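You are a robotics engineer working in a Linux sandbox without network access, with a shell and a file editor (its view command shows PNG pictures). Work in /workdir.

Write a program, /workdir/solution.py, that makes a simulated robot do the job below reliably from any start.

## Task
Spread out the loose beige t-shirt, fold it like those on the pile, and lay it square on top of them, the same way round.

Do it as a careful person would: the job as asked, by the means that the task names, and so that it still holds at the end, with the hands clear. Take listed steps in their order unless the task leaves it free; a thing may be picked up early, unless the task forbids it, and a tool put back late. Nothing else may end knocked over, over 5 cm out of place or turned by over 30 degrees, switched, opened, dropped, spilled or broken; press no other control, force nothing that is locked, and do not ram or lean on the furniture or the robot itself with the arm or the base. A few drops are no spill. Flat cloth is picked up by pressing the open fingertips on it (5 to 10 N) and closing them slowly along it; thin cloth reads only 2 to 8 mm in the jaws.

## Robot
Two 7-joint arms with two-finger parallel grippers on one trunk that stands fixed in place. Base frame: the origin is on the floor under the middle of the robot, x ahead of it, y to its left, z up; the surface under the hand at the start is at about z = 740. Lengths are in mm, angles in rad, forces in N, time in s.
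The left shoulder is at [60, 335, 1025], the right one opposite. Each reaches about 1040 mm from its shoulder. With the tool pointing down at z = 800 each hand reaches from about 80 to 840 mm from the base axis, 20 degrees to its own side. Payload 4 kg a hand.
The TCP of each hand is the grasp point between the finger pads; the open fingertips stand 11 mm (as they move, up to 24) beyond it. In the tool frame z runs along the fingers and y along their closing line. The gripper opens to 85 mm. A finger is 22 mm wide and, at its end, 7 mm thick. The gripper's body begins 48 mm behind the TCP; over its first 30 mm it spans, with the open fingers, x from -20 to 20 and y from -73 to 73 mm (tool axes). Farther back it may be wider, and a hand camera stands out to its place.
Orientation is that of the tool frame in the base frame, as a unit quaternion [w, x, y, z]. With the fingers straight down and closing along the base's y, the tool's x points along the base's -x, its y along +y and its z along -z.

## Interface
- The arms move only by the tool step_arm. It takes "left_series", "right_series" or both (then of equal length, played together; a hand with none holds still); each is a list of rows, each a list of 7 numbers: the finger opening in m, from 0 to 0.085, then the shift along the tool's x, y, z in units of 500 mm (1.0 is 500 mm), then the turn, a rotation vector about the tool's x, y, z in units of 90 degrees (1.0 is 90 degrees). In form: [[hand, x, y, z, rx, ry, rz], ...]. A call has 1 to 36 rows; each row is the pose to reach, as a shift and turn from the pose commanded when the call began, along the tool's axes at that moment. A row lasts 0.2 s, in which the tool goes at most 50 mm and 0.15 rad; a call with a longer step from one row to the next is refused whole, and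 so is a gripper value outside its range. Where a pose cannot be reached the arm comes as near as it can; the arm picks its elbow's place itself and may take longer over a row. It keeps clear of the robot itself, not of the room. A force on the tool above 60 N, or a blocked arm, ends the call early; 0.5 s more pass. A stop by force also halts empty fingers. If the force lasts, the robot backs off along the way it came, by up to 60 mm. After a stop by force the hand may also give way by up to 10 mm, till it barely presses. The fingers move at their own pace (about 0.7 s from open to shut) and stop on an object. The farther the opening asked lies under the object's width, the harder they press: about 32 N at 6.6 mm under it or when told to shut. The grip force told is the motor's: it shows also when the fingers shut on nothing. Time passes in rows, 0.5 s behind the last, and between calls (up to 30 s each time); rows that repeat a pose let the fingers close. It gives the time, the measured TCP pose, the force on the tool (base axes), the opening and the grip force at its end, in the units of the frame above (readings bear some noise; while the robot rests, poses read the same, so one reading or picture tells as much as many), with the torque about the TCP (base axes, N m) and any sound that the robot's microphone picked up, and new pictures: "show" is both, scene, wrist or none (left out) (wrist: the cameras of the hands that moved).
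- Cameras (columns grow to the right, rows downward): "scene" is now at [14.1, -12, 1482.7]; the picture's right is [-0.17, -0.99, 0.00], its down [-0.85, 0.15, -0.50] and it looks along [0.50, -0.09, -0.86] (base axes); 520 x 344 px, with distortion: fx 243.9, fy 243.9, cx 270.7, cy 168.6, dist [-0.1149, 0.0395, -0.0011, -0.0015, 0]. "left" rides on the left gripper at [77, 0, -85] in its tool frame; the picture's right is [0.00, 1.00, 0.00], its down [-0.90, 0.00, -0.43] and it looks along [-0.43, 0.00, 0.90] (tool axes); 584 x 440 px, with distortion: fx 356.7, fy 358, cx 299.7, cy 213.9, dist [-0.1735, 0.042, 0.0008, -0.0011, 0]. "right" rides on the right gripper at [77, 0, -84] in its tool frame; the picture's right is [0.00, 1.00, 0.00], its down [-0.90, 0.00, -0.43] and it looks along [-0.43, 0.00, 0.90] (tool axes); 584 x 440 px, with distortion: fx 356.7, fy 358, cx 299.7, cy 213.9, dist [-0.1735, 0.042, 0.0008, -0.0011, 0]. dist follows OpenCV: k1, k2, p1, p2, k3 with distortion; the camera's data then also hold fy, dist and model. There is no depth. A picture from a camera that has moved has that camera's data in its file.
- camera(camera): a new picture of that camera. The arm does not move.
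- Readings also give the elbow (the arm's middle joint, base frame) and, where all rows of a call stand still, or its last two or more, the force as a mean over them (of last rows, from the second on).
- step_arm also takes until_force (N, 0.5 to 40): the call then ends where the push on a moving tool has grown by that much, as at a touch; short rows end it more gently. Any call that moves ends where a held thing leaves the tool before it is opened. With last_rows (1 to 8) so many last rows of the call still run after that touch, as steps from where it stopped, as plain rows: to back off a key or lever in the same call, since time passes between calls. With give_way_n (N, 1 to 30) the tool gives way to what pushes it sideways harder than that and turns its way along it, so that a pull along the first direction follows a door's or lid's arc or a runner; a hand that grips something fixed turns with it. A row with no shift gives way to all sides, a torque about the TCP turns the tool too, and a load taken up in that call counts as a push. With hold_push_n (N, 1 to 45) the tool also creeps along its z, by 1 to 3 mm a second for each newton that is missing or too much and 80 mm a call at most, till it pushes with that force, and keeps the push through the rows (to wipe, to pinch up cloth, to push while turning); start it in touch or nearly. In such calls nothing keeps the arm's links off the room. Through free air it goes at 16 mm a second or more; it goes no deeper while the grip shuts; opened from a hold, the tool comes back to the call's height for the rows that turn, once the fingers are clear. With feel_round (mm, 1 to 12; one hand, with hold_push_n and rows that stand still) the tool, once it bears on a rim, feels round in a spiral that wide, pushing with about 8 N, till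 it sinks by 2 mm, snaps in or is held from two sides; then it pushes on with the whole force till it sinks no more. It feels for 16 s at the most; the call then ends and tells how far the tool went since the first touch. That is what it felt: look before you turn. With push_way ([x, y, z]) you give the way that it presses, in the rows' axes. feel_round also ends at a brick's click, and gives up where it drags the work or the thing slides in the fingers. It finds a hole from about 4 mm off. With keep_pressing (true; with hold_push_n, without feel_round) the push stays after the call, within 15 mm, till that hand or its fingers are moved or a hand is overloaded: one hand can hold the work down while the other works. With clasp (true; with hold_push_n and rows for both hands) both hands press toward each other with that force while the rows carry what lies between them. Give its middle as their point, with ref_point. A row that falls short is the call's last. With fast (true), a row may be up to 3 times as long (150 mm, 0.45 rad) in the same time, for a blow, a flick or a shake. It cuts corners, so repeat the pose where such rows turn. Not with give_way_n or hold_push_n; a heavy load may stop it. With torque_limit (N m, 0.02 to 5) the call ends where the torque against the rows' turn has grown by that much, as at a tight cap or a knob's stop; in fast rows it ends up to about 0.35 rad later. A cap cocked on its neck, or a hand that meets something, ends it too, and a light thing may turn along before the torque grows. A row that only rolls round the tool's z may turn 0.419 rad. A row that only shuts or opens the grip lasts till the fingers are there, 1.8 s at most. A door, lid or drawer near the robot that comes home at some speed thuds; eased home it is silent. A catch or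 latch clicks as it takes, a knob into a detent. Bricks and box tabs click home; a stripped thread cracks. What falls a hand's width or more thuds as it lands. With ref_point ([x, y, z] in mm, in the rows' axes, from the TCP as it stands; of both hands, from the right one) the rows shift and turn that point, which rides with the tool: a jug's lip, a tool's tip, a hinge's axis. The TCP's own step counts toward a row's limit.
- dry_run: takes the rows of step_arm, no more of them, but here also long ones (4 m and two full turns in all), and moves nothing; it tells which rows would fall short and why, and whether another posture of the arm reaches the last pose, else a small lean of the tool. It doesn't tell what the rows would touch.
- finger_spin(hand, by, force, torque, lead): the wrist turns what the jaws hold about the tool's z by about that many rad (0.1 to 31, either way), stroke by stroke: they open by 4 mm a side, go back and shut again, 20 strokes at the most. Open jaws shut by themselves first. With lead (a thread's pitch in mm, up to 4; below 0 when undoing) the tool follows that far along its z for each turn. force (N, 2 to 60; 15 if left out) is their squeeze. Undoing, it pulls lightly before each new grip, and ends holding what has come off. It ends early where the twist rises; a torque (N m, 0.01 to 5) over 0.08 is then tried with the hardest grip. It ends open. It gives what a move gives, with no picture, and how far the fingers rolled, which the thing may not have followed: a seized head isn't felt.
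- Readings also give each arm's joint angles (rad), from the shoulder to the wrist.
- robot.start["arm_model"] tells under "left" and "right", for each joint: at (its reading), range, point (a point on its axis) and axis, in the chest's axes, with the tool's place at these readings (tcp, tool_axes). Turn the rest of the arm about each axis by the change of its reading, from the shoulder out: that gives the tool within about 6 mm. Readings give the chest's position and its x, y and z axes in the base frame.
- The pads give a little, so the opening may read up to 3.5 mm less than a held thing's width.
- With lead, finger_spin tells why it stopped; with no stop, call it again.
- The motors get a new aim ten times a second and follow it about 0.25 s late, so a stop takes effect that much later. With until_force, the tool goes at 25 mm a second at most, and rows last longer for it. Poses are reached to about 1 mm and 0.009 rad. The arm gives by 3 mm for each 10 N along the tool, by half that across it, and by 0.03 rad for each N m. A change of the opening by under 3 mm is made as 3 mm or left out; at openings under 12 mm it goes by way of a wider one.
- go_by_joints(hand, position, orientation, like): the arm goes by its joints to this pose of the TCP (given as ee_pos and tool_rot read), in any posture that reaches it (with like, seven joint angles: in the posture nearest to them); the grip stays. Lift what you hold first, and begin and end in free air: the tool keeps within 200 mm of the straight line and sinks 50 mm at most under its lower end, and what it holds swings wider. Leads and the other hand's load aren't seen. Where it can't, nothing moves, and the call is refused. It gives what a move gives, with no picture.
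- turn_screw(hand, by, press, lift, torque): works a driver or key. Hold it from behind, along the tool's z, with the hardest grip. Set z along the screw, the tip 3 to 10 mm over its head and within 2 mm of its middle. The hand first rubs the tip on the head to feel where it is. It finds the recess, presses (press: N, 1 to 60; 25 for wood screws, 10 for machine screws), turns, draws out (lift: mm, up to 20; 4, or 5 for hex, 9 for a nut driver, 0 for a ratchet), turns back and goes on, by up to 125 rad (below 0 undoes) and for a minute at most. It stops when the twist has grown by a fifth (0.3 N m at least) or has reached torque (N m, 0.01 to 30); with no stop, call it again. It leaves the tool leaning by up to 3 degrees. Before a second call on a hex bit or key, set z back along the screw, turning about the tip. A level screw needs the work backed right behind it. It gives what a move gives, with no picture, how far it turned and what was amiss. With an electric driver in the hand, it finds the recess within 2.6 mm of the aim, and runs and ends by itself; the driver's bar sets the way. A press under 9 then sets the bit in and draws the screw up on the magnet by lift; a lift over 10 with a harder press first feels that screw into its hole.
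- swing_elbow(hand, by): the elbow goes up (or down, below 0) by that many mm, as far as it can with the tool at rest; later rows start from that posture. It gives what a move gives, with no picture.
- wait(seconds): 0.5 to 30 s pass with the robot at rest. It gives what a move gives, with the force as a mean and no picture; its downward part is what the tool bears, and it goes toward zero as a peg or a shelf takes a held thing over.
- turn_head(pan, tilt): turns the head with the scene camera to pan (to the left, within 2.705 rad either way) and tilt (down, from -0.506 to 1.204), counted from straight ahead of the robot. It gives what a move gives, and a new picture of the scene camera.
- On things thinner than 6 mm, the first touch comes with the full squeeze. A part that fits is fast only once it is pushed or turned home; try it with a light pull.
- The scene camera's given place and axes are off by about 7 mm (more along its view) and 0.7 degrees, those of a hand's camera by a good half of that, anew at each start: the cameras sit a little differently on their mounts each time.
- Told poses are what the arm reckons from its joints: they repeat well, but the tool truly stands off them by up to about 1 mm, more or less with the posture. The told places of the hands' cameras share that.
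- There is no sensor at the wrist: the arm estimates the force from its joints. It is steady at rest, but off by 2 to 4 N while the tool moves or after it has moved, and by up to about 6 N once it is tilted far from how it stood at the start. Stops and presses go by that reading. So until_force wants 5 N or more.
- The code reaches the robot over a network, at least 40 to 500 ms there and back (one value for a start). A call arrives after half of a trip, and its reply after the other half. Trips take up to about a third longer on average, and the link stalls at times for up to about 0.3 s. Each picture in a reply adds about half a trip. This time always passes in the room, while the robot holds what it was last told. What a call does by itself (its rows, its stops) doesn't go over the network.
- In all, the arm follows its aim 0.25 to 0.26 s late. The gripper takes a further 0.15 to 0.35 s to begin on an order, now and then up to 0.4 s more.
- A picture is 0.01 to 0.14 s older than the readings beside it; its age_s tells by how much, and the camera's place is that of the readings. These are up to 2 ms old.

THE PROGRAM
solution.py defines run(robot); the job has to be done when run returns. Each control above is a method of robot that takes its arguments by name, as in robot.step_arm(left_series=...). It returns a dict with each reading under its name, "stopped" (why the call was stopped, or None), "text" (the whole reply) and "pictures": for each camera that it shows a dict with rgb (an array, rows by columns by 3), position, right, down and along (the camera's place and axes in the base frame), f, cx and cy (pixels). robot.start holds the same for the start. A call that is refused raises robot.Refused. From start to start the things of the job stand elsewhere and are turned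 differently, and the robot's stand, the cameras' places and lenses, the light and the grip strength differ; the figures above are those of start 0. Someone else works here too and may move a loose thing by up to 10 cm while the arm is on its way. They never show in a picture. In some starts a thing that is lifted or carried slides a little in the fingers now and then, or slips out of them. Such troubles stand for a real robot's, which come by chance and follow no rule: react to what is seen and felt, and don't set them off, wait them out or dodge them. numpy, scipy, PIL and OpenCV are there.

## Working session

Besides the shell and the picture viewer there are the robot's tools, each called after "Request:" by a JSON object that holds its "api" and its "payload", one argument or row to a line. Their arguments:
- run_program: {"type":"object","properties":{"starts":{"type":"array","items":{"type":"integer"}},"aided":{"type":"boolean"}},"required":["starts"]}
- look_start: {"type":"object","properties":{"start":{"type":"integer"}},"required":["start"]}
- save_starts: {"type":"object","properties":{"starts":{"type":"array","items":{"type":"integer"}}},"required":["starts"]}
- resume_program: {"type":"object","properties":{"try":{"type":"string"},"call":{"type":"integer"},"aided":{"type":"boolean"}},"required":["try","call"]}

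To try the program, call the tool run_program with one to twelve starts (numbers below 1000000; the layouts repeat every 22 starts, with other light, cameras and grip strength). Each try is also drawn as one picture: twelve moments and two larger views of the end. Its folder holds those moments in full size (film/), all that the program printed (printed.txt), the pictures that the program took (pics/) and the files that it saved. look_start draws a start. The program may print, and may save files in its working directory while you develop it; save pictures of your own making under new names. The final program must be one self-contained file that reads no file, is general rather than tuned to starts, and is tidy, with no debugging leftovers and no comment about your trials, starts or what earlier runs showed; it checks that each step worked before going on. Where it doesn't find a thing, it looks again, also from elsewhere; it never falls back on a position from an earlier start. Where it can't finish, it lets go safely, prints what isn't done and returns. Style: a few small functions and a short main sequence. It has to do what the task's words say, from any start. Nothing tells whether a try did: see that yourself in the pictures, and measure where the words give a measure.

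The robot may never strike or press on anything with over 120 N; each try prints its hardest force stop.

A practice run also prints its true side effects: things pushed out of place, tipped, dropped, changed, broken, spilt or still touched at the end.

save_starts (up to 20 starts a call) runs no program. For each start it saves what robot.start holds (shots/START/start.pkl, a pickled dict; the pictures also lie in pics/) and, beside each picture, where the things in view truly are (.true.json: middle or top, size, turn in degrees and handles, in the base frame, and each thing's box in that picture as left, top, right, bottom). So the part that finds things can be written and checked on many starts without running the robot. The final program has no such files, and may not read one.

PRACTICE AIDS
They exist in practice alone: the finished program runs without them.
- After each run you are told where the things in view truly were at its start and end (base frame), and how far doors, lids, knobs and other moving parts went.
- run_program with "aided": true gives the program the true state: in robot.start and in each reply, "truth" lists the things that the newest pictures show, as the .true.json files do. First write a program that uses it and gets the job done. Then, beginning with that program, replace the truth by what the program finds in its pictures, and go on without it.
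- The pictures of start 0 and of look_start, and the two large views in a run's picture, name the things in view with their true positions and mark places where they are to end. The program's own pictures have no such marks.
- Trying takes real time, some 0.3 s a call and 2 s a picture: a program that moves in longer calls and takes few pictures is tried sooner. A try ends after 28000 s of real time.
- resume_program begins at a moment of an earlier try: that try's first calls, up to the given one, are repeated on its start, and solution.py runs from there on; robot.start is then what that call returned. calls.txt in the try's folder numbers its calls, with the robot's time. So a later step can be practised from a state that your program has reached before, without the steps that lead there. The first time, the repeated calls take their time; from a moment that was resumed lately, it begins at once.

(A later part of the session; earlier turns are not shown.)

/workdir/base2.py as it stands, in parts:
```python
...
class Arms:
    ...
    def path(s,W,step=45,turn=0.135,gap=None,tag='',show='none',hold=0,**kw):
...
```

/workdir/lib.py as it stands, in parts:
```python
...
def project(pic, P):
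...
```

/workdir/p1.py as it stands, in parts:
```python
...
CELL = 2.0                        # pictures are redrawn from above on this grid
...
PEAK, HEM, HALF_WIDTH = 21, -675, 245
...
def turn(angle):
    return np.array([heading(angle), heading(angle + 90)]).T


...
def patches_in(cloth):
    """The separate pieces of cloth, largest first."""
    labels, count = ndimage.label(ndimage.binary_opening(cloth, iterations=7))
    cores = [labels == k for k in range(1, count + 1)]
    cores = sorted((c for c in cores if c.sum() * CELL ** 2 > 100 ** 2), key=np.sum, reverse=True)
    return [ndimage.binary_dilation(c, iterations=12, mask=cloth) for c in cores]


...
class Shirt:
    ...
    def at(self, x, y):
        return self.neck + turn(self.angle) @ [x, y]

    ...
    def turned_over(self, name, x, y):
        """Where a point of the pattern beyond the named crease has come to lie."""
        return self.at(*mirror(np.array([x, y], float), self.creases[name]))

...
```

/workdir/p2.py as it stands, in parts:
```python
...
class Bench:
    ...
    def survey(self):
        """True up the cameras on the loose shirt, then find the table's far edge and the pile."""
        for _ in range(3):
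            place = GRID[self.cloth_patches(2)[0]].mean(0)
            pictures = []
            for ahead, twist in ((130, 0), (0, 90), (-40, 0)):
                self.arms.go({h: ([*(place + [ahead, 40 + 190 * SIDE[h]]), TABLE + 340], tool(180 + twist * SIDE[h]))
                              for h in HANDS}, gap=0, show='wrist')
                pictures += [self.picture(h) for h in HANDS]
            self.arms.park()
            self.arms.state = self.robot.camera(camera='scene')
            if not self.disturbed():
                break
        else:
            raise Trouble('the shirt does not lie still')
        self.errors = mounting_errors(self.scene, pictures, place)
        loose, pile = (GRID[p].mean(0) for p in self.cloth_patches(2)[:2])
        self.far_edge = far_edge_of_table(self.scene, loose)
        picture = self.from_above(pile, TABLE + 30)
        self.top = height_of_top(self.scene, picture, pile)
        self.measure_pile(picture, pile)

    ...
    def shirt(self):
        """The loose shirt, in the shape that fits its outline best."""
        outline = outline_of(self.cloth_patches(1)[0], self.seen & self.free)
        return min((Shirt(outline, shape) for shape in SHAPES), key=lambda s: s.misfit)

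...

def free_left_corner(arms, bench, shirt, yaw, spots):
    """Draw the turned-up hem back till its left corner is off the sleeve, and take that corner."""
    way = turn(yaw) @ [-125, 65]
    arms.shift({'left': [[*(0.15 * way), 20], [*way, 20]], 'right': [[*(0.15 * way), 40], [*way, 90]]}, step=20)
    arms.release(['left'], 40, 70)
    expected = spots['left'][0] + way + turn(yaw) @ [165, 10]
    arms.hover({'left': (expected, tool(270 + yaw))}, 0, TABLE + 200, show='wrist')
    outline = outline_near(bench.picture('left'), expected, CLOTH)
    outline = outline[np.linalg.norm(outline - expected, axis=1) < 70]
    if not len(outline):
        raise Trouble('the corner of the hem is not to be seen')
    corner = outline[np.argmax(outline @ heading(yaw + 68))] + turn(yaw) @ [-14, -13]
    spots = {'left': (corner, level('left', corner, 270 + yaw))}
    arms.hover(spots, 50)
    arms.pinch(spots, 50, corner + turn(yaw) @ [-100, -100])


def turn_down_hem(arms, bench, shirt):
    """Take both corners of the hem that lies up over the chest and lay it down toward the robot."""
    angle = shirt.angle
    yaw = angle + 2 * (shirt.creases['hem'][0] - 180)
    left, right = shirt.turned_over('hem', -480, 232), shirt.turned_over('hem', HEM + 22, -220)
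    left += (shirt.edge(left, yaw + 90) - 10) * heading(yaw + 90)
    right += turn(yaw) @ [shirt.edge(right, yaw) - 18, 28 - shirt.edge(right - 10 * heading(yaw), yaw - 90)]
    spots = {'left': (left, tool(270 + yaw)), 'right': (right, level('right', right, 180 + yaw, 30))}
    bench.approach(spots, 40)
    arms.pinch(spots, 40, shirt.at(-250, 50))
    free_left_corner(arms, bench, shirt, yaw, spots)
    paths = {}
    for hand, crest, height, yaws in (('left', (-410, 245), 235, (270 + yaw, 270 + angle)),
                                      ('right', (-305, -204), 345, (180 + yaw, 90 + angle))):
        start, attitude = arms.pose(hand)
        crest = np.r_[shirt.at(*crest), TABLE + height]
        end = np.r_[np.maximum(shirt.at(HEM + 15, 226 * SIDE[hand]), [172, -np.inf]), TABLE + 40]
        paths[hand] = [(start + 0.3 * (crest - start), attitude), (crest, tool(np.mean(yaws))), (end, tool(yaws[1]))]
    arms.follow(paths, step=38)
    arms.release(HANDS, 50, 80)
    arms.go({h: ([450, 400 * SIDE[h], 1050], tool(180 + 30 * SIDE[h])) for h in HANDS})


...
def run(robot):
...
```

```bash
cd /workdir; sed -i 's/for shape in SHAPES), key=lambda s: s.misfit)/for shape in SHAPES), key=lambda s: s.misfit + 3 * len(s.creases))/' p2.py
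cat > mock.py <<'E'
# kinematic stand-in: checks row limits and python errors; draws its pictures from logged scene pictures
import pickle,sys,os,numpy as np,cv2
from scipy.spatial.transform import Rotation as R
import lib
ld=lambda r:[l for l in pickle.load(open(f'/workdir/runs/{r}/log.pkl','rb')) if l['pictures']]
A=ld('016_start5'); B=ld('018_start5'); sc=lambda L,t,i=0:[l for l in L if l['tag']==t and 'scene' in l['pictures']][i]['pictures']['scene']
SEQ=[sc(A,'head')]*3+[sc(A,'dragged'),sc(A,'sleeve'),sc(A,'unfolded'),sc(A,'spread'),sc(A,'folded'),sc(A,'folded',1),sc(B,'half'),sc(B,'end')]
W=[l for l in A if 'right' in l['pictures']][0]['pictures']['right']
class Robot:
    class Refused(Exception): pass
    def __init__(s):
        s.p={'left':np.array([524,146,994.]),'right':np.array([464,-282,1026.])}; s.q={h:R.from_quat([0,1,0,0]) for h in s.p}; s.g={h:85 for h in s.p}; s.i=-1; s.t=0; s.start=s.o([])
    def wrist(s,h):
        q=s.q[h]; P=dict(W,position=s.p[h]+q.apply([77,0,-85]),right=q.apply([0,1,0]),down=q.apply([-.903,0,-.43]),along=q.apply([-.43,0,.903]),dist=[0]*5)
        v,u=np.mgrid[:440,:584]; d=((u-P['cx'])/P['f'])[...,None]*P['right']+((v-P['cy'])/P['fy'])[...,None]*P['down']+P['along']
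        z=768 if s.p[h][1]<-300 else 746; X=P['position']+d*((z-P['position'][2])/np.minimum(d[...,2:],-.01)); S=SEQ[s.i]; a,b=lib.project(S,X)
        return dict(P,rgb=cv2.remap(S['rgb'],a.astype('f4'),b.astype('f4'),cv2.INTER_LINEAR))
    def o(s,cams):
        o={'t':round(s.t,1),'text':'','stopped':None,'pictures':{c:SEQ[s.i] if c=='scene' else s.wrist(c) for c in cams}}
        for h in s.p: o|={h+'_ee_pos':s.p[h].tolist(),h+'_tool_rot':np.roll(s.q[h].as_quat(),1).tolist(),h+'_force':[0,0,0],h+'_finger_gap':s.g[h]}
        return o
    def step_arm(s,show='none',**kw):
        import json; json.dumps(kw); H=[h for h in s.p if h+'_series' in kw]; assert len({len(kw[h+'_series']) for h in H})==1
        for h in H:
            rows=np.array(kw[h+'_series'],float); assert 1<=len(rows)<=36 and (rows[:,0]>=0).all() and (rows[:,0]<=.085).all()
            X=np.vstack([[0,0,0],rows[:,1:4]*500]); Q=R.from_rotvec(np.vstack([[0,0,0],rows[:,4:]*np.pi/2]))
            assert np.linalg.norm(np.diff(X,axis=0),axis=1).max()<=50 and (Q[:-1].inv()*Q[1:]).magnitude().max()<=.15,('long row',h)
            s.p[h]=s.p[h]+s.q[h].apply(X[-1]); s.q[h]=s.q[h]*Q[-1]; s.g[h]=rows[-1,0]*1000 or (4 if 'hold_push_n' in kw or s.g[h]==4 else 0)
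        s.t+=.2*len(rows)+.6
        return s.o({'none':[],'scene':['scene'],'wrist':H,'both':['scene']+H}[show])
    def go_by_joints(s,hand,position,orientation,like): s.p[hand]=np.array(position); s.q[hand]=R.from_quat(np.roll(orientation,-1)); return s.o([])
    def turn_head(s,pan,tilt): s.i=min(s.i+1,len(SEQ)-1); return s.o(['scene'])
    def camera(s,camera): return s.o([camera])
os.makedirs('/tmp/m',exist_ok=True); os.chdir('/tmp/m'); sys.path.insert(0,'/workdir')
import solution; solution.run(Robot())
E
cat p1.py p2.py dbg.py > solution.py; python mock.py; grep -v "park\|press\|release" /tmp/m/log.txt | sed 's/F\[0, 0, 0\]//g; s/real=0//' | cut -c1-170
```

```text
turn_down_hem: the left camera shows no cloth where it should; looking again
[1] unfurl t=0  l:[524, 146, 994]  g85 r:[560, -480, 1120]  g85 
[2] unfurl t=0  l:[560, 480, 1120]  g85 r:[560, -480, 1120]  g85 
[3] survey.cloth_patches t=0  l:[560, 480, 1120]  g85 r:[560, -480, 1120]  g85 
[4] survey t=2.4  l:[565, 296, 1080]  g0 r:[565, -84, 1080]  g0 
[5] survey t=5.4  l:[435, 296, 1080]  g0 r:[435, -84, 1080]  g0 
[6] survey t=8.4  l:[395, 296, 1080]  g0 r:[395, -84, 1080]  g0 
[9] survey t=13.2  l:[560, 480, 1120]  g0 r:[560, -480, 1120]  g0 
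[10] survey.cloth_patches t=13.2  l:[560, 480, 1120]  g0 r:[560, -480, 1120]  g0 
[11] survey.from_above t=15.0  l:[560, 480, 1120]  g0 r:[362, -515, 1270]  g0 
[13] shirt.cloth_patches t=17.0  l:[560, 480, 1120]  g0 r:[560, -480, 1120]  g0 
SEE heaped 4.1 [613.7  20.9] 0.8 {'hem': 333, 'sleeve': 172} far 900.0 top 768.0 pile [ 424.2 -498.3] [357.9 297.6] -0.2
[14] slide.approach.hover t=19.8  l:[552, 205, 815]  g40.0 r:[561, -130, 815]  g40.0 
[17] slide.shift t=25.6  l:[766, 182, 771]  g40.0 r:[771, -153, 771]  g40.0 
[18] slide.shift t=26.6  l:[766, 182, 841]  g40.0 r:[771, -153, 841]  g40.0 
[21] shirt.cloth_patches t=32.6  l:[560, 480, 1120]  g40.0 r:[560, -480, 1120]  g40.0 
SEE heaped 4.8 [821.5   5.7] -1.3 {'hem': 331, 'sleeve': 185} far 900.0 top 768.0 pile [ 424.2 -498.3] [357.9 297.6] -0.2
[22] turn_out_sleeve.approach.hover t=35.2  l:[560, 480, 1120]  g40.0 r:[605, -165, 815]  g40.0 
[25] turn_out_sleeve.pinch.grip t=38.8  l:[560, 480, 1120]  g40.0 r:[605, -165, 774]  g4 
[26] turn_out_sleeve t=41.4  l:[560, 480, 1120]  g40.0 r:[672, -359, 772]  g4 
[27] turn_out_sleeve.grip t=42.2  l:[560, 480, 1120]  g40.0 r:[672, -359, 772]  g40.0 
[28] turn_out_sleeve.shift t=44.4  l:[560, 480, 1120]  g40.0 r:[703, -384, 842]  g40.0 
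[30] shirt.cloth_patches t=47.0  l:[560, 480, 1120]  g40.0 r:[560, -480, 1120]  g40.0 
SEE hem up 8.0 [826.5  -0.9] 2.9 {'hem': 326} far 900.0 top 768.0 pile [ 424.2 -498.3] [357.9 297.6] -0.2
[31] turn_down_hem.approach.hover t=50.8  l:[514, 258, 815]  g40.0 r:[859, -67, 815]  g40.0 
[34] turn_down_hem.pinch.grip t=54.6  l:[514, 258, 771]  g4 r:[859, -67, 771]  g4 
[35] turn_down_hem.free_left_corner.shift t=57.2  l:[373, 257, 791]  g4 r:[718, -68, 861]  g4 
[38] turn_down_hem.free_left_corner.hover t=60.6  l:[515, 343, 940]  g0 r:[718, -68, 861]  g4 
[39] let_go.shift t=61.4  l:[515, 343, 940]  g0 r:[718, -68, 825]  g4 
[44] shirt.cloth_patches t=70.2  l:[560, 480, 1120]  g40.0 r:[560, -480, 1120]  g40.0 
SEE flat 7.2 [813.1 -19.3] 0.6 {'end': 631} far 900.0 top 768.0 pile [ 424.2 -498.3] [357.9 297.6] -0.2
[45] slide.approach.hover t=73.0  l:[752, 165, 815]  g40.0 r:[760, -170, 815]  g40.0 
[48] slide.shift t=77.4  l:[811, 182, 771]  g40.0 r:[816, -153, 771]  g40.0 
[49] slide.shift t=78.4  l:[811, 182, 841]  g40.0 r:[816, -153, 841]  g40.0 
[52] shirt.cloth_patches t=84.6  l:[560, 480, 1120]  g40.0 r:[560, -480, 1120]  g40.0 
SEE flat 6.5 [839.8 -12.5] 1.1 {'end': 660} far 900.0 top 768.0 pile [ 424.2 -498.3] [357.9 297.6] -0.2
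[53] fold_side.hover t=88.4  l:[560, 480, 1120]  g40.0 r:[223, 110, 900]  g50.0 
[54] fold_side.approach.hover t=91.4  l:[788, 121, 815]  g50.0 r:[223, 110, 815]  g50.0 
[57] fold_side.pinch.grip t=95.2  l:[788, 121, 771]  g4 r:[223, 110, 771]  g4 
[58] fold_side.shift t=100.8  l:[792, 146, 777]  g4 r:[215, 135, 777]  g4 
[63] shirt.cloth_patches t=110.2  l:[560, 480, 1120]  g25.0 r:[560, -480, 1120]  g25.0 
SEE left folded 4.4 [840.5  -7.4] 0.6 {'left': 130, 'end': 660} far 900.0 top 768.0 pile [ 424.2 -498.3] [357.9 297.6] -0.2
[64] fold_side.hover t=114.2  l:[227, -156, 900]  g50.0 r:[560, -480, 1120]  g25.0 
[65] fold_side.approach.hover t=117.2  l:[227, -156, 815]  g50.0 r:[793, -150, 815]  g50.0 
[68] fold_side.pinch.grip t=121.0  l:[227, -156, 771]  g4 r:[793, -150, 771]  g4 
[69] fold_side.shift t=126.6  l:[220, -181, 777]  g4 r:[798, -175, 777]  g4 
[74] shirt.cloth_patches t=136.0  l:[560, 480, 1120]  g25.0 r:[560, -480, 1120]  g25.0 
SEE strip 5.6 [840.3  -7.5] 0.8 {'left': 128, 'right': 143, 'end': 665} far 900.0 top 768.0 pile [ 424.2 -498.3] [357.9 297.6] -0.2
[75] fold_in_half.approach.hover t=139.0  l:[492, 89, 815]  g50.0 r:[495, -123, 815]  g50.0 
[78] fold_in_half.pinch.grip t=142.8  l:[492, 89, 771]  g4 r:[495, -123, 771]  g4 
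[79] fold_in_half.shift t=149.2  l:[297, 98, 781]  g4 r:[300, -137, 781]  g4 
[84] shirt.cloth_patches t=157.8  l:[560, 480, 1120]  g30.0 r:[560, -480, 1120]  g30.0 
SEE folded 4.3 [640.   -6.1] 0.5 {'left': 134, 'right': 159, 'end': 344} far 900.0 top 768.0 pile [ 424.2 -498.3] [357.9 297.6] -0.2
[85] lay_on_pile.from_above t=159.6  l:[560, 480, 1120]  g30.0 r:[362, -498, 1268]  g0 
[86] lay_on_pile.from_above t=162.4  l:[560, 480, 1120]  g30.0 r:[416, -20, 1260]  g0 
[87] lay_on_pile.approach.hover t=165.2  l:[575, 118, 815]  g58.0 r:[580, -162, 815]  g58.0 
[90] lay_on_pile.pinch.grip t=169.0  l:[575, 118, 771]  g4 r:[580, -162, 771]  g4 
[91] lay_on_pile t=172.8  l:[379, 115, 1130]  g4 r:[384, -165, 1130]  g4 
[92] lay_on_pile t=180.6  l:[522, -361, 815]  g4 r:[521, -641, 815]  g4 
[97] from_above t=191.2  l:[560, 480, 1120]  g35.0 r:[362, -497, 1288]  g0 
```

```bash
cd /workdir; python - <<'E'
s=open('p2.py').read()
s=s.replace("def free_left_corner(arms, bench, shirt, yaw, spots):","def free_left_corner(arms, bench, shirt, yaw):")
s=s.replace("free_left_corner(arms, bench, shirt, yaw, spots)","free_left_corner(arms, bench, shirt, yaw)")
s=s.replace("expected = spots['left'][0] + way + turn(yaw) @ [165, 10]","expected = shirt.turned_over('hem', HEM, HALF_WIDTH) + way + turn(yaw) @ [-20, -30]")
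s=s.replace("left, right = shirt.turned_over('hem', -480, 232), ","left, right = shirt.at(-328, 268), ")
open('p2.py','w').write(s)
s=open('p1.py').read()
s=s.replace("c.sum() * CELL ** 2 > 100 ** 2","c.sum() * CELL ** 2 > 60 ** 2")
open('p1.py','w').write(s)
E
cat p1.py p2.py dbg.py > solution.py; python mock.py; grep "turn_down" /tmp/m/log.txt | sed 's/F\[0, 0, 0\]//g; s/real=0//' | cut -c1-170
```

```text
[31] turn_down_hem.approach.hover t=50.8  l:[489, 243, 815]  g40.0 r:[859, -67, 815]  g40.0 
[32] turn_down_hem.pinch.press.hover t=52.4  l:[489, 243, 771]  g40.0 r:[859, -67, 771]  g40.0 
[33] turn_down_hem.pinch.press.grip t=53.8  l:[489, 243, 771]  g40.0 r:[859, -67, 771]  g40.0 
[34] turn_down_hem.pinch.grip t=54.6  l:[489, 243, 771]  g4 r:[859, -67, 771]  g4 
[35] turn_down_hem.free_left_corner.shift t=57.2  l:[348, 243, 791]  g4 r:[718, -68, 861]  g4 
[36] turn_down_hem.free_left_corner.release.grip t=58.0  l:[348, 243, 791]  g40.0 r:[718, -68, 861]  g4 
[37] turn_down_hem.free_left_corner.release.shift t=59.0  l:[348, 243, 861]  g40.0 r:[718, -68, 861]  g4 
[38] turn_down_hem.free_left_corner.hover t=60.6  l:[537, 322, 940]  g0 r:[718, -68, 861]  g4 
[39] turn_down_hem.free_left_corner.hover t=62.0  l:[598, 302, 815]  g50.0 r:[718, -68, 861]  g4 
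[40] turn_down_hem.free_left_corner.pinch.press.hover t=63.6  l:[598, 302, 771]  g50.0 r:[718, -68, 861]  g4 
[41] turn_down_hem.free_left_corner.pinch.press.grip t=65.0  l:[598, 302, 771]  g50.0 r:[718, -68, 861]  g4 
[42] turn_down_hem.free_left_corner.pinch.grip t=65.8  l:[598, 302, 771]  g4 r:[718, -68, 861]  g4 
[43] turn_down_hem t=71.6  l:[172, 192, 780]  g4 r:[179, -260, 780]  g4 
[44] turn_down_hem.release.grip t=72.4  l:[172, 192, 780]  g50.0 r:[179, -260, 780]  g50.0 
[45] turn_down_hem.release.shift t=73.4  l:[172, 192, 860]  g50.0 r:[179, -260, 860]  g50.0 
[46] turn_down_hem t=75.8  l:[450, 400, 1050]  g50.0 r:[450, -400, 1050]  g50.0 
```

Request:
{"api": "run_program", "payload": {
  "starts": [44,45,46,47,48,49,53,55,57,59,62,65],
  "aided": true
}}

```text
start 44: the program ran to its end; ended at 37 s after 9 calls; force stops 0; side effects: none; picture: runs/020_start44/film.png
truly, at the start (base frame, mm): beige t-shirt middle [467.0, -50.0, 745.0], its own corners (two of the hem, then the upper outer ends) [[486.0, 284.0, 748.0], [712.0, -157.0, 742.0], [431.0, -213.0, 752.0], [531.0, 272.0, 741.0]], the middle of its top edge [656.0, -93.0, 742.0], 54% lying open; folded beige t-shirt middle [469.0, -594.0, 769.0], turned -89.0 degrees; folded beige t-shirt middle [486.0, -589.0, 749.0], turned -91.0 degrees
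truly, at the end (base frame, mm): beige t-shirt middle [467.0, -50.0, 745.0], its own corners (two of the hem, then the upper outer ends) [[486.0, 284.0, 748.0], [712.0, -157.0, 742.0], [431.0, -213.0, 752.0], [531.0, 272.0, 741.0]], the middle of its top edge [656.0, -93.0, 742.0], 54% lying open; folded beige t-shirt middle [469.0, -594.0, 769.0], turned -89.0 degrees; folded beige t-shirt middle [486.0, -589.0, 749.0], turned -91.0 degrees; blue laundry tote middle [745.0, 450.0, 782.0], turned 0.0 degrees

start 45: the program ran to its end; ended at 33 s after 9 calls; force stops 0; side effects: none; picture: runs/020_start45/film.png
truly, at the start (base frame, mm): beige t-shirt middle [452.0, 80.0, 745.0], its own corners (two of the hem, then the upper outer ends) [[456.0, 414.0, 748.0], [702.0, -17.0, 742.0], [423.0, -85.0, 752.0], [502.0, 404.0, 741.0]], the middle of its top edge [643.0, 45.0, 742.0], 54% lying open; folded beige t-shirt middle [419.0, -444.0, 769.0], turned -89.0 degrees; folded beige t-shirt middle [436.0, -439.0, 749.0], turned -91.0 degrees
truly, at the end (base frame, mm): beige t-shirt middle [452.0, 80.0, 745.0], its own corners (two of the hem, then the upper outer ends) [[456.0, 414.0, 748.0], [702.0, -17.0, 742.0], [423.0, -85.0, 752.0], [502.0, 404.0, 741.0]], the middle of its top edge [643.0, 45.0, 742.0], 54% lying open; folded beige t-shirt middle [419.0, -444.0, 769.0], turned -89.0 degrees; folded beige t-shirt middle [436.0, -439.0, 749.0], turned -91.0 degrees; blue laundry tote middle [695.0, 600.0, 782.0], turned 0.0 degrees

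start 46: the program ran to its end; ended at 29 s after 9 calls; force stops 0; side effects: none; picture: runs/020_start46/film.png
truly, at the start (base frame, mm): beige t-shirt middle [466.0, 31.0, 745.0], its own corners (two of the hem, then the upper outer ends) [[445.0, 365.0, 748.0], [722.0, -47.0, 742.0], [449.0, -135.0, 752.0], [491.0, 358.0, 741.0]], the middle of its top edge [658.0, 11.0, 742.0], 54% lying open; folded beige t-shirt middle [419.0, -494.0, 769.0], turned -89.0 degrees; folded beige t-shirt middle [436.0, -489.0, 749.0], turned -91.0 degrees
truly, at the end (base frame, mm): beige t-shirt middle [466.0, 31.0, 745.0], its own corners (two of the hem, then the upper outer ends) [[445.0, 365.0, 748.0], [722.0, -47.0, 742.0], [449.0, -135.0, 752.0], [491.0, 358.0, 741.0]], the middle of its top edge [658.0, 11.0, 742.0], 54% lying open; folded beige t-shirt middle [419.0, -494.0, 769.0], turned -89.0 degrees; blue laundry tote middle [695.0, 550.0, 782.0], turned 0.0 degrees; folded beige t-shirt middle [436.0, -489.0, 749.0], turned -91.0 degrees

start 47: the program ran to its end; ended at 32 s after 9 calls; force stops 0; side effects: none; picture: runs/020_start47/film.png
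truly, at the start (base frame, mm): beige t-shirt middle [502.0, 20.0, 745.0], its own corners (two of the hem, then the upper outer ends) [[522.0, 354.0, 748.0], [747.0, -88.0, 742.0], [465.0, -143.0, 752.0], [567.0, 342.0, 741.0]], the middle of its top edge [691.0, -23.0, 742.0], 54% lying open; folded beige t-shirt middle [469.0, -494.0, 769.0], turned -89.0 degrees; folded beige t-shirt middle [486.0, -489.0, 749.0], turned -91.0 degrees
truly, at the end (base frame, mm): beige t-shirt middle [502.0, 20.0, 745.0], its own corners (two of the hem, then the upper outer ends) [[522.0, 354.0, 748.0], [747.0, -88.0, 742.0], [465.0, -143.0, 752.0], [567.0, 342.0, 741.0]], the middle of its top edge [691.0, -23.0, 742.0], 54% lying open; folded beige t-shirt middle [469.0, -494.0, 769.0], turned -89.0 degrees; folded beige t-shirt middle [486.0, -489.0, 749.0], turned -91.0 degrees; blue laundry tote middle [745.0, 550.0, 782.0], turned 0.0 degrees

start 48: the program ran to its end; ended at 34 s after 9 calls; force stops 0; side effects: none; picture: runs/020_start48/film.png
truly, at the start (base frame, mm): beige t-shirt middle [511.0, 1.0, 745.0], its own corners (two of the hem, then the upper outer ends) [[524.0, 335.0, 748.0], [759.0, -102.0, 742.0], [478.0, -163.0, 752.0], [570.0, 324.0, 741.0]], the middle of its top edge [701.0, -38.0, 742.0], 54% lying open; folded beige t-shirt middle [419.0, -494.0, 769.0], turned -89.0 degrees; folded beige t-shirt middle [436.0, -489.0, 749.0], turned -91.0 degrees
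truly, at the end (base frame, mm): beige t-shirt middle [511.0, 1.0, 745.0], its own corners (two of the hem, then the upper outer ends) [[524.0, 335.0, 748.0], [759.0, -102.0, 742.0], [478.0, -163.0, 752.0], [570.0, 324.0, 741.0]], the middle of its top edge [701.0, -38.0, 742.0], 54% lying open; folded beige t-shirt middle [419.0, -494.0, 769.0], turned -89.0 degrees; blue laundry tote middle [695.0, 550.0, 782.0], turned 0.0 degrees; folded beige t-shirt middle [436.0, -489.0, 749.0], turned -91.0 degrees

start 49: the program ran to its end; ended at 32 s after 9 calls; force stops 0; side effects: none; picture: runs/020_start49/film.png
truly, at the start (base frame, mm): beige t-shirt middle [422.0, 51.0, 745.0], its own corners (two of the hem, then the upper outer ends) [[431.0, 385.0, 748.0], [670.0, -50.0, 742.0], [390.0, -113.0, 752.0], [476.0, 374.0, 741.0]], the middle of its top edge [612.0, 13.0, 742.0], 54% lying open
truly, at the end (base frame, mm): beige t-shirt middle [422.0, 51.0, 745.0], its own corners (two of the hem, then the upper outer ends) [[431.0, 385.0, 748.0], [670.0, -50.0, 742.0], [390.0, -113.0, 752.0], [476.0, 374.0, 741.0]], the middle of its top edge [612.0, 13.0, 742.0], 54% lying open; folded beige t-shirt middle [419.0, -494.0, 769.0], turned -89.0 degrees; blue laundry tote middle [695.0, 550.0, 782.0], turned 0.0 degrees; folded beige t-shirt middle [436.0, -489.0, 749.0], turned -91.0 degrees

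start 53: the program ran to its end; ended at 32 s after 9 calls; force stops 0; side effects: none; picture: runs/020_start53/film.png
truly, at the start (base frame, mm): beige t-shirt middle [461.0, 156.0, 745.0], its own corners (two of the hem, then the upper outer ends) [[478.0, 490.0, 748.0], [707.0, 50.0, 742.0], [426.0, -7.0, 752.0], [523.0, 478.0, 741.0]], the middle of its top edge [650.0, 114.0, 742.0], 54% lying open; folded beige t-shirt middle [419.0, -394.0, 769.0], turned -89.0 degrees; folded beige t-shirt middle [436.0, -389.0, 749.0], turned -91.0 degrees
truly, at the end (base frame, mm): beige t-shirt middle [461.0, 156.0, 745.0], its own corners (two of the hem, then the upper outer ends) [[478.0, 490.0, 748.0], [707.0, 50.0, 742.0], [426.0, -7.0, 752.0], [523.0, 478.0, 741.0]], the middle of its top edge [650.0, 114.0, 742.0], 54% lying open; folded beige t-shirt middle [419.0, -394.0, 769.0], turned -89.0 degrees; folded beige t-shirt middle [436.0, -389.0, 749.0], turned -91.0 degrees; blue laundry tote middle [695.0, 650.0, 782.0], turned 0.0 degrees

start 55: the program ran to its end; ended at 32 s after 9 calls; force stops 0; side effects: none; picture: runs/020_start55/film.png
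truly, at the start (base frame, mm): beige t-shirt middle [466.0, -101.0, 745.0], its own corners (two of the hem, then the upper outer ends) [[487.0, 233.0, 748.0], [711.0, -210.0, 742.0], [429.0, -264.0, 752.0], [532.0, 220.0, 741.0]], the middle of its top edge [655.0, -145.0, 742.0], 54% lying open; folded beige t-shirt middle [469.0, -594.0, 769.0], turned -89.0 degrees; folded beige t-shirt middle [486.0, -589.0, 749.0], turned -91.0 degrees
truly, at the end (base frame, mm): beige t-shirt middle [466.0, -101.0, 745.0], its own corners (two of the hem, then the upper outer ends) [[487.0, 233.0, 748.0], [711.0, -210.0, 742.0], [429.0, -264.0, 752.0], [532.0, 220.0, 741.0]], the middle of its top edge [655.0, -145.0, 742.0], 54% lying open; folded beige t-shirt middle [469.0, -594.0, 769.0], turned -89.0 degrees; folded beige t-shirt middle [486.0, -589.0, 749.0], turned -91.0 degrees; blue laundry tote middle [745.0, 450.0, 782.0], turned 0.0 degrees

start 57: the program ran to its end; ended at 31 s after 9 calls; force stops 0; side effects: none; picture: runs/020_start57/film.png
truly, at the start (base frame, mm): beige t-shirt middle [508.0, -30.0, 745.0], its own corners (two of the hem, then the upper outer ends) [[510.0, 305.0, 748.0], [758.0, -125.0, 742.0], [480.0, -194.0, 752.0], [556.0, 295.0, 741.0]], the middle of its top edge [699.0, -63.0, 742.0], 54% lying open; folded beige t-shirt middle [419.0, -544.0, 769.0], turned -89.0 degrees; folded beige t-shirt middle [436.0, -539.0, 749.0], turned -91.0 degrees
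truly, at the end (base frame, mm): beige t-shirt middle [508.0, -30.0, 745.0], its own corners (two of the hem, then the upper outer ends) [[510.0, 305.0, 748.0], [758.0, -125.0, 742.0], [480.0, -194.0, 752.0], [556.0, 295.0, 741.0]], the middle of its top edge [699.0, -63.0, 742.0], 54% lying open; blue laundry tote middle [695.0, 500.0, 782.0], turned 0.0 degrees; folded beige t-shirt middle [419.0, -544.0, 769.0], turned -89.0 degrees; folded beige t-shirt middle [436.0, -539.0, 749.0], turned -91.0 degrees

start 59: the program ran to its end; ended at 30 s after 9 calls; force stops 0; side effects: none; picture: runs/020_start59/film.png
truly, at the start (base frame, mm): beige t-shirt middle [480.0, 132.0, 745.0], its own corners (two of the hem, then the upper outer ends) [[422.0, 461.0, 748.0], [744.0, 84.0, 742.0], [483.0, -35.0, 752.0], [468.0, 460.0, 741.0]], the middle of its top edge [674.0, 134.0, 742.0], 54% lying open; folded beige t-shirt middle [419.0, -394.0, 769.0], turned -89.0 degrees; folded beige t-shirt middle [436.0, -389.0, 749.0], turned -91.0 degrees
truly, at the end (base frame, mm): beige t-shirt middle [480.0, 132.0, 745.0], its own corners (two of the hem, then the upper outer ends) [[422.0, 461.0, 748.0], [744.0, 84.0, 742.0], [483.0, -35.0, 752.0], [468.0, 460.0, 741.0]], the middle of its top edge [674.0, 134.0, 742.0], 54% lying open; folded beige t-shirt middle [419.0, -394.0, 769.0], turned -89.0 degrees; folded beige t-shirt middle [436.0, -389.0, 749.0], turned -91.0 degrees; blue laundry tote middle [695.0, 650.0, 782.0], turned 0.0 degrees

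start 62: the program ran to its end; ended at 31 s after 9 calls; force stops 0; side effects: none; picture: runs/020_start62/film.png
truly, at the start (base frame, mm): beige t-shirt middle [490.0, -95.0, 745.0], its own corners (two of the hem, then the upper outer ends) [[515.0, 238.0, 748.0], [733.0, -208.0, 742.0], [450.0, -258.0, 752.0], [560.0, 225.0, 741.0]], the middle of its top edge [678.0, -142.0, 742.0], 54% lying open; folded beige t-shirt middle [469.0, -594.0, 769.0], turned -89.0 degrees; folded beige t-shirt middle [486.0, -589.0, 749.0], turned -91.0 degrees
truly, at the end (base frame, mm): beige t-shirt middle [490.0, -95.0, 745.0], its own corners (two of the hem, then the upper outer ends) [[515.0, 238.0, 748.0], [733.0, -208.0, 742.0], [450.0, -258.0, 752.0], [560.0, 225.0, 741.0]], the middle of its top edge [678.0, -142.0, 742.0], 54% lying open; folded beige t-shirt middle [469.0, -594.0, 769.0], turned -89.0 degrees; folded beige t-shirt middle [486.0, -589.0, 749.0], turned -91.0 degrees; blue laundry tote middle [745.0, 450.0, 782.0], turned 0.0 degrees

start 65: the program ran to its end; ended at 34 s after 9 calls; force stops 0; side effects: none; picture: runs/020_start65/film.png
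truly, at the start (base frame, mm): beige t-shirt middle [448.0, 28.0, 745.0], its own corners (two of the hem, then the upper outer ends) [[490.0, 359.0, 748.0], [685.0, -97.0, 742.0], [400.0, -133.0, 752.0], [534.0, 344.0, 741.0]], the middle of its top edge [633.0, -29.0, 742.0], 54% lying open; blue laundry tote middle [695.0, 550.0, 782.0], turned 0.0 degrees
truly, at the end (base frame, mm): beige t-shirt middle [448.0, 28.0, 745.0], its own corners (two of the hem, then the upper outer ends) [[490.0, 359.0, 748.0], [685.0, -97.0, 742.0], [400.0, -133.0, 752.0], [534.0, 344.0, 741.0]], the middle of its top edge [633.0, -29.0, 742.0], 54% lying open; folded beige t-shirt middle [419.0, -494.0, 769.0], turned -89.0 degrees; blue laundry tote middle [695.0, 550.0, 782.0], turned 0.0 degrees; folded beige t-shirt middle [436.0, -489.0, 749.0], turned -91.0 degrees
```

```bash
cd /workdir; for r in runs/020_*; do echo "$r: $(grep SEE $r/log.txt | awk '{printf "%s ", $2}') | $(cat $r/printed.txt | cut -c1-150 | tr '\n' ';') $(grep -c CRASH $r/log.txt)"; done
```

```text
runs/020_start44:  |  1
runs/020_start45:  |  1
runs/020_start46:  |  1
runs/020_start47:  |  1
runs/020_start48:  |  1
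runs/020_start49:  |  1
runs/020_start53:  |  1
runs/020_start55:  |  1
runs/020_start57:  |  1
runs/020_start59:  |  1
runs/020_start62:  |  1
runs/020_start65:  |  1
```

```bash
cd /workdir; tail -14 runs/020_start44/log.txt | cut -c1-200; python - <<'E'
import pickle
L=pickle.load(open('runs/018_start5/log.pkl','rb'))
print([l['tag'] for l in L if l['pictures']])
E
```

```text
  File "solution.py", line 456, in cloth_patches
    self.arms.park()
    ~~~~~~~~~~~~~~^^
  File "solution.py", line 420, in park
    for hand in sorted(HANDS, key=lambda h: self.pose(h)[0][0]):
                ~~~~~~^^^^^^^^^^^^^^^^^^^^^^^^^^^^^^^^^^^^^^^^^
  File "solution.py", line 420, in <lambda>
    for hand in sorted(HANDS, key=lambda h: self.pose(h)[0][0]):
                                            ~~~~~~~~~^^^
  File "solution.py", line 339, in pose
    return np.array(self.state[hand + '_ee_pos'], float), Rotation.from_quat(np.roll(self.state[hand + '_tool_rot'], -1))
                    ~~~~~~~~~~^^^^^^^^^^^^^^^^^^
KeyError: 'left_ee_pos'

['half', 'over', 'lift', 'carry', 'lay', 'lay', 'end', 'look']
```

```bash
cd /workdir; sed -i "s/self.arms.state = self.robot.camera(camera='scene')/self.arms.state['pictures'] = self.robot.camera(camera='scene')['pictures']/" p2.py; sed -i "s/def camera(s,camera): return s.o(\[camera\])/def camera(s,camera): return {'pictures':s.o([camera])['pictures']}/" mock.py; cat p1.py p2.py dbg.py > solution.py; python mock.py; grep -c CRASH /tmp/m/log.txt
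```

```text
0
```

Request:
{"api": "run_program", "payload": {
  "starts": [44,45,46,47,48,49,53,55,57,59],
  "aided": true
}}

```text
start 44: the program ran to its end; ended at 305 s after 94 calls; force stops 0; side effects: none; picture: runs/021_start44/film.png
truly, at the start (base frame, mm): beige t-shirt middle [467.0, -50.0, 745.0], its own corners (two of the hem, then the upper outer ends) [[486.0, 284.0, 748.0], [712.0, -157.0, 742.0], [431.0, -213.0, 752.0], [531.0, 272.0, 741.0]], the middle of its top edge [656.0, -93.0, 742.0], 54% lying open; folded beige t-shirt middle [469.0, -594.0, 769.0], turned -89.0 degrees; folded beige t-shirt middle [486.0, -589.0, 749.0], turned -91.0 degrees
truly, at the end (base frame, mm): beige t-shirt middle [529.0, -129.0, 738.0], its own corners (two of the hem, then the upper outer ends) [[223.0, 100.0, 661.0], [226.0, -364.0, 661.0], [690.0, -469.0, 755.0], [705.0, 230.0, 741.0]], the middle of its top edge [838.0, -131.0, 742.0], 91% lying open; folded beige t-shirt middle [469.0, -594.0, 769.0], turned -89.0 degrees; folded beige t-shirt middle [486.0, -589.0, 749.0], turned -91.0 degrees; blue laundry tote middle [745.0, 450.0, 782.0], turned 0.0 degrees
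slide: the cloth has been moved; looking again
slide: the cloth has been moved; looking again
slide: the cloth has been moved; looking again
slide: the cloth has been moved; looking again
slide: the cloth has been moved; looking again
slide: the cloth has been moved; looking again
slide: the cloth has been moved; looking again
slide: the cloth has been moved; looking again
slide: the cloth has been moved; looking again
slide: the cloth has been moved; looking again
slide: the cloth has been moved; looking again

start 45: the program ran to its end; ended at 278 s after 94 calls; force stops 0; side effects: none; picture: runs/021_start45/film.png
truly, at the start (base frame, mm): beige t-shirt middle [452.0, 80.0, 745.0], its own corners (two of the hem, then the upper outer ends) [[456.0, 414.0, 748.0], [702.0, -17.0, 742.0], [423.0, -85.0, 752.0], [502.0, 404.0, 741.0]], the middle of its top edge [643.0, 45.0, 742.0], 54% lying open; folded beige t-shirt middle [419.0, -444.0, 769.0], turned -89.0 degrees; folded beige t-shirt middle [436.0, -439.0, 749.0], turned -91.0 degrees
truly, at the end (base frame, mm): beige t-shirt middle [500.0, 26.0, 741.0], its own corners (two of the hem, then the upper outer ends) [[164.0, 236.0, 684.0], [185.0, -211.0, 724.0], [664.0, -306.0, 761.0], [666.0, 388.0, 741.0]], the middle of its top edge [809.0, 35.0, 742.0], 95% lying open; folded beige t-shirt middle [419.0, -444.0, 769.0], turned -89.0 degrees; folded beige t-shirt middle [436.0, -439.0, 749.0], turned -91.0 degrees; blue laundry tote middle [695.0, 600.0, 782.0], turned 0.0 degrees
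slide: the cloth has been moved; looking again
slide: the cloth has been moved; looking again
slide: the cloth has been moved; looking again
slide: the cloth has been moved; looking again
slide: the cloth has been moved; looking again
slide: the cloth has been moved; looking again
slide: the cloth has been moved; looking again
slide: the cloth has been moved; looking again
slide: the cloth has been moved; looking again
slide: the cloth has been moved; looking again
slide: the cloth has been moved; looking again

start 46: the program ran to its end; ended at 295 s after 110 calls; force stops 0; side effects: none; picture: runs/021_start46/film.png
truly, at the start (base frame, mm): beige t-shirt middle [466.0, 31.0, 745.0], its own corners (two of the hem, then the upper outer ends) [[445.0, 365.0, 748.0], [722.0, -47.0, 742.0], [449.0, -135.0, 752.0], [491.0, 358.0, 741.0]], the middle of its top edge [658.0, 11.0, 742.0], 54% lying open; folded beige t-shirt middle [419.0, -494.0, 769.0], turned -89.0 degrees; folded beige t-shirt middle [436.0, -489.0, 749.0], turned -91.0 degrees
truly, at the end (base frame, mm): beige t-shirt middle [372.0, -447.0, 786.0], its own corners (two of the hem, then the upper outer ends) [[329.0, -186.0, 754.0], [413.0, -272.0, 750.0], [385.0, -615.0, 782.0], [376.0, -355.0, 787.0]], the middle of its top edge [585.0, -507.0, 781.0], 38% lying open; folded beige t-shirt middle [419.0, -494.0, 769.0], turned -89.0 degrees; blue laundry tote middle [695.0, 550.0, 782.0], turned 0.0 degrees; folded beige t-shirt middle [436.0, -489.0, 749.0], turned -91.0 degrees

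start 47: the program ran to its end; ended at 212 s after 70 calls; force stops 0; side effects: none; picture: runs/021_start47/film.png
truly, at the start (base frame, mm): beige t-shirt middle [502.0, 20.0, 745.0], its own corners (two of the hem, then the upper outer ends) [[522.0, 354.0, 748.0], [747.0, -88.0, 742.0], [465.0, -143.0, 752.0], [567.0, 342.0, 741.0]], the middle of its top edge [691.0, -23.0, 742.0], 54% lying open; folded beige t-shirt middle [469.0, -494.0, 769.0], turned -89.0 degrees; folded beige t-shirt middle [486.0, -489.0, 749.0], turned -91.0 degrees
truly, at the end (base frame, mm): beige t-shirt middle [502.0, 20.0, 745.0], its own corners (two of the hem, then the upper outer ends) [[522.0, 354.0, 748.0], [747.0, -88.0, 742.0], [465.0, -143.0, 752.0], [567.0, 342.0, 741.0]], the middle of its top edge [691.0, -23.0, 742.0], 54% lying open; folded beige t-shirt middle [469.0, -494.0, 769.0], turned -89.0 degrees; folded beige t-shirt middle [486.0, -489.0, 749.0], turned -91.0 degrees; blue laundry tote middle [745.0, 550.0, 782.0], turned 0.0 degrees
slide: the cloth has been moved; looking again
slide: the cloth has been moved; looking again
slide: the cloth has been moved; looking again
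slide: the cloth has been moved; looking again
slide: the cloth has been moved; looking again
slide: the cloth has been moved; looking again
slide: the cloth has been moved; looking again
slide: the cloth has been moved; looking again
slide: the cloth has been moved; looking again
slide: the cloth has been moved; looking again
slide: the cloth has been moved; looking again
slide: the cloth has been moved; looking again
slide: the cloth has been moved; looking again
slide: the cloth has been moved; looking again

start 48: the program ran to its end; ended at 247 s after 74 calls; force stops 0; side effects: none; picture: runs/021_start48/film.png
truly, at the start (base frame, mm): beige t-shirt middle [511.0, 1.0, 745.0], its own corners (two of the hem, then the upper outer ends) [[524.0, 335.0, 748.0], [759.0, -102.0, 742.0], [478.0, -163.0, 752.0], [570.0, 324.0, 741.0]], the middle of its top edge [701.0, -38.0, 742.0], 54% lying open; folded beige t-shirt middle [419.0, -494.0, 769.0], turned -89.0 degrees; folded beige t-shirt middle [436.0, -489.0, 749.0], turned -91.0 degrees
truly, at the end (base frame, mm): beige t-shirt middle [644.0, 9.0, 744.0], its own corners (two of the hem, then the upper outer ends) [[641.0, 351.0, 748.0], [888.0, -77.0, 742.0], [663.0, -341.0, 758.0], [687.0, 341.0, 741.0]], the middle of its top edge [827.0, -16.0, 742.0], 57% lying open; folded beige t-shirt middle [436.0, -489.0, 749.0], turned -91.0 degrees; folded beige t-shirt middle [419.0, -494.0, 769.0], turned -89.0 degrees; blue laundry tote middle [695.0, 550.0, 782.0], turned 0.0 degrees
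slide: the cloth has been moved; looking again
slide: the cloth has been moved; looking again
slide: the cloth has been moved; looking again
slide: the cloth has been moved; looking again
slide: the cloth has been moved; looking again
slide: the cloth has been moved; looking again
slide: the cloth has been moved; looking again
slide: the cloth has been moved; looking again
slide: the cloth has been moved; looking again
slide: the cloth has been moved; looking again
slide: the cloth has been moved; looking again
turn_out_sleeve: a hand fell short of its goal; looking again
Not done: a hand fell short of its goal

start 49: the program ran to its end; ended at 332 s after 120 calls; force stops 0; side effects: none; picture: runs/021_start49/film.png
truly, at the start (base frame, mm): beige t-shirt middle [422.0, 51.0, 745.0], its own corners (two of the hem, then the upper outer ends) [[431.0, 385.0, 748.0], [670.0, -50.0, 742.0], [390.0, -113.0, 752.0], [476.0, 374.0, 741.0]], the middle of its top edge [612.0, 13.0, 742.0], 54% lying open
truly, at the end (base frame, mm): beige t-shirt middle [395.0, -488.0, 793.0], its own corners (two of the hem, then the upper outer ends) [[528.0, -371.0, 781.0], [512.0, -547.0, 784.0], [420.0, -462.0, 797.0], [436.0, -533.0, 784.0]], the middle of its top edge [582.0, -500.0, 781.0], 30% lying open; folded beige t-shirt middle [419.0, -494.0, 769.0], turned -89.0 degrees; blue laundry tote middle [695.0, 550.0, 782.0], turned 0.0 degrees; folded beige t-shirt middle [436.0, -489.0, 749.0], turned -91.0 degrees
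slide: the cloth has been moved; looking again
slide: the cloth has been moved; looking again
slide: the cloth has been moved; looking again
slide: the cloth has been moved; looking again

start 53: the program ran to its end; ended at 279 s after 94 calls; force stops 0; side effects: crew tee is still touched; picture: runs/021_start53/film.png
truly, at the start (base frame, mm): beige t-shirt middle [461.0, 156.0, 745.0], its own corners (two of the hem, then the upper outer ends) [[478.0, 490.0, 748.0], [707.0, 50.0, 742.0], [426.0, -7.0, 752.0], [523.0, 478.0, 741.0]], the middle of its top edge [650.0, 114.0, 742.0], 54% lying open; folded beige t-shirt middle [419.0, -394.0, 769.0], turned -89.0 degrees; folded beige t-shirt middle [436.0, -389.0, 749.0], turned -91.0 degrees
truly, at the end (base frame, mm): beige t-shirt middle [498.0, 70.0, 741.0], its own corners (two of the hem, then the upper outer ends) [[185.0, 273.0, 673.0], [164.0, -147.0, 706.0], [660.0, -261.0, 763.0], [666.0, 432.0, 741.0]], the middle of its top edge [808.0, 76.0, 742.0], 93% lying open; folded beige t-shirt middle [419.0, -394.0, 769.0], turned -89.0 degrees; folded beige t-shirt middle [436.0, -389.0, 749.0], turned -91.0 degrees; blue laundry tote middle [695.0, 650.0, 782.0], turned 0.0 degrees
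slide: the cloth has been moved; looking again
slide: the cloth has been moved; looking again
slide: the cloth has been moved; looking again
slide: the cloth has been moved; looking again
slide: the cloth has been moved; looking again
slide: the cloth has been moved; looking again
slide: the cloth has been moved; looking again
slide: the cloth has been moved; looking again
slide: the cloth has been moved; looking again
slide: the cloth has been moved; looking again
slide: the cloth has been moved; looking again

start 55: the program ran to its end; ended at 286 s after 100 calls; force stops 0; side effects: none; picture: runs/021_start55/film.png
truly, at the start (base frame, mm): beige t-shirt middle [466.0, -101.0, 745.0], its own corners (two of the hem, then the upper outer ends) [[487.0, 233.0, 748.0], [711.0, -210.0, 742.0], [429.0, -264.0, 752.0], [532.0, 220.0, 741.0]], the middle of its top edge [655.0, -145.0, 742.0], 54% lying open; folded beige t-shirt middle [469.0, -594.0, 769.0], turned -89.0 degrees; folded beige t-shirt middle [486.0, -589.0, 749.0], turned -91.0 degrees
truly, at the end (base frame, mm): beige t-shirt middle [543.0, -136.0, 740.0], its own corners (two of the hem, then the upper outer ends) [[225.0, 78.0, 670.0], [224.0, -377.0, 688.0], [724.0, -477.0, 754.0], [712.0, 228.0, 741.0]], the middle of its top edge [853.0, -128.0, 742.0], 94% lying open; folded beige t-shirt middle [469.0, -594.0, 769.0], turned -89.0 degrees; folded beige t-shirt middle [486.0, -589.0, 749.0], turned -91.0 degrees; blue laundry tote middle [745.0, 450.0, 782.0], turned 0.0 degrees
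slide: the cloth has been moved; looking again
slide: the cloth has been moved; looking again
slide: the cloth has been moved; looking again
slide: the cloth has been moved; looking again
slide: the cloth has been moved; looking again
slide: the cloth has been moved; looking again
slide: the cloth has been moved; looking again
slide: the cloth has been moved; looking again
slide: the cloth has been moved; looking again
slide: the cloth has been moved; looking again
slide: the cloth has been moved; looking again

start 57: the program ran to its end; ended at 218 s after 70 calls; force stops 0; side effects: none; picture: runs/021_start57/film.png
truly, at the start (base frame, mm): beige t-shirt middle [508.0, -30.0, 745.0], its own corners (two of the hem, then the upper outer ends) [[510.0, 305.0, 748.0], [758.0, -125.0, 742.0], [480.0, -194.0, 752.0], [556.0, 295.0, 741.0]], the middle of its top edge [699.0, -63.0, 742.0], 54% lying open; folded beige t-shirt middle [419.0, -544.0, 769.0], turned -89.0 degrees; folded beige t-shirt middle [436.0, -539.0, 749.0], turned -91.0 degrees
truly, at the end (base frame, mm): beige t-shirt middle [508.0, -30.0, 745.0], its own corners (two of the hem, then the upper outer ends) [[510.0, 305.0, 748.0], [758.0, -125.0, 742.0], [480.0, -194.0, 752.0], [556.0, 295.0, 741.0]], the middle of its top edge [699.0, -63.0, 742.0], 54% lying open; blue laundry tote middle [695.0, 500.0, 782.0], turned 0.0 degrees; folded beige t-shirt middle [419.0, -544.0, 769.0], turned -89.0 degrees; folded beige t-shirt middle [436.0, -539.0, 749.0], turned -91.0 degrees
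slide: the cloth has been moved; looking again
slide: the cloth has been moved; looking again
slide: the cloth has been moved; looking again
slide: the cloth has been moved; looking again
slide: the cloth has been moved; looking again
slide: the cloth has been moved; looking again
slide: the cloth has been moved; looking again
slide: the cloth has been moved; looking again
slide: the cloth has been moved; looking again
slide: the cloth has been moved; looking again
slide: the cloth has been moved; looking again
slide: the cloth has been moved; looking again
slide: the cloth has been moved; looking again
slide: the cloth has been moved; looking again

start 59: the program ran to its end; ended at 273 s after 94 calls; force stops 0; side effects: crew tee is still touched; picture: runs/021_start59/film.png
truly, at the start (base frame, mm): beige t-shirt middle [480.0, 132.0, 745.0], its own corners (two of the hem, then the upper outer ends) [[422.0, 461.0, 748.0], [744.0, 84.0, 742.0], [483.0, -35.0, 752.0], [468.0, 460.0, 741.0]], the middle of its top edge [674.0, 134.0, 742.0], 54% lying open; folded beige t-shirt middle [419.0, -394.0, 769.0], turned -89.0 degrees; folded beige t-shirt middle [436.0, -389.0, 749.0], turned -91.0 degrees
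truly, at the end (base frame, mm): beige t-shirt middle [489.0, 71.0, 743.0], its own corners (two of the hem, then the upper outer ends) [[175.0, 297.0, 751.0], [171.0, -162.0, 736.0], [640.0, -246.0, 756.0], [652.0, 434.0, 741.0]], the middle of its top edge [799.0, 83.0, 742.0], 94% lying open; folded beige t-shirt middle [419.0, -394.0, 769.0], turned -89.0 degrees; folded beige t-shirt middle [436.0, -389.0, 749.0], turned -91.0 degrees; blue laundry tote middle [695.0, 650.0, 782.0], turned 0.0 degrees
slide: the cloth has been moved; looking again
slide: the cloth has been moved; looking again
slide: the cloth has been moved; looking again
slide: the cloth has been moved; looking again
slide: the cloth has been moved; looking again
slide: the cloth has been moved; looking again
slide: the cloth has been moved; looking again
slide: the cloth has been moved; looking again
slide: the cloth has been moved; looking again
slide: the cloth has been moved; looking again
slide: the cloth has been moved; looking again
```

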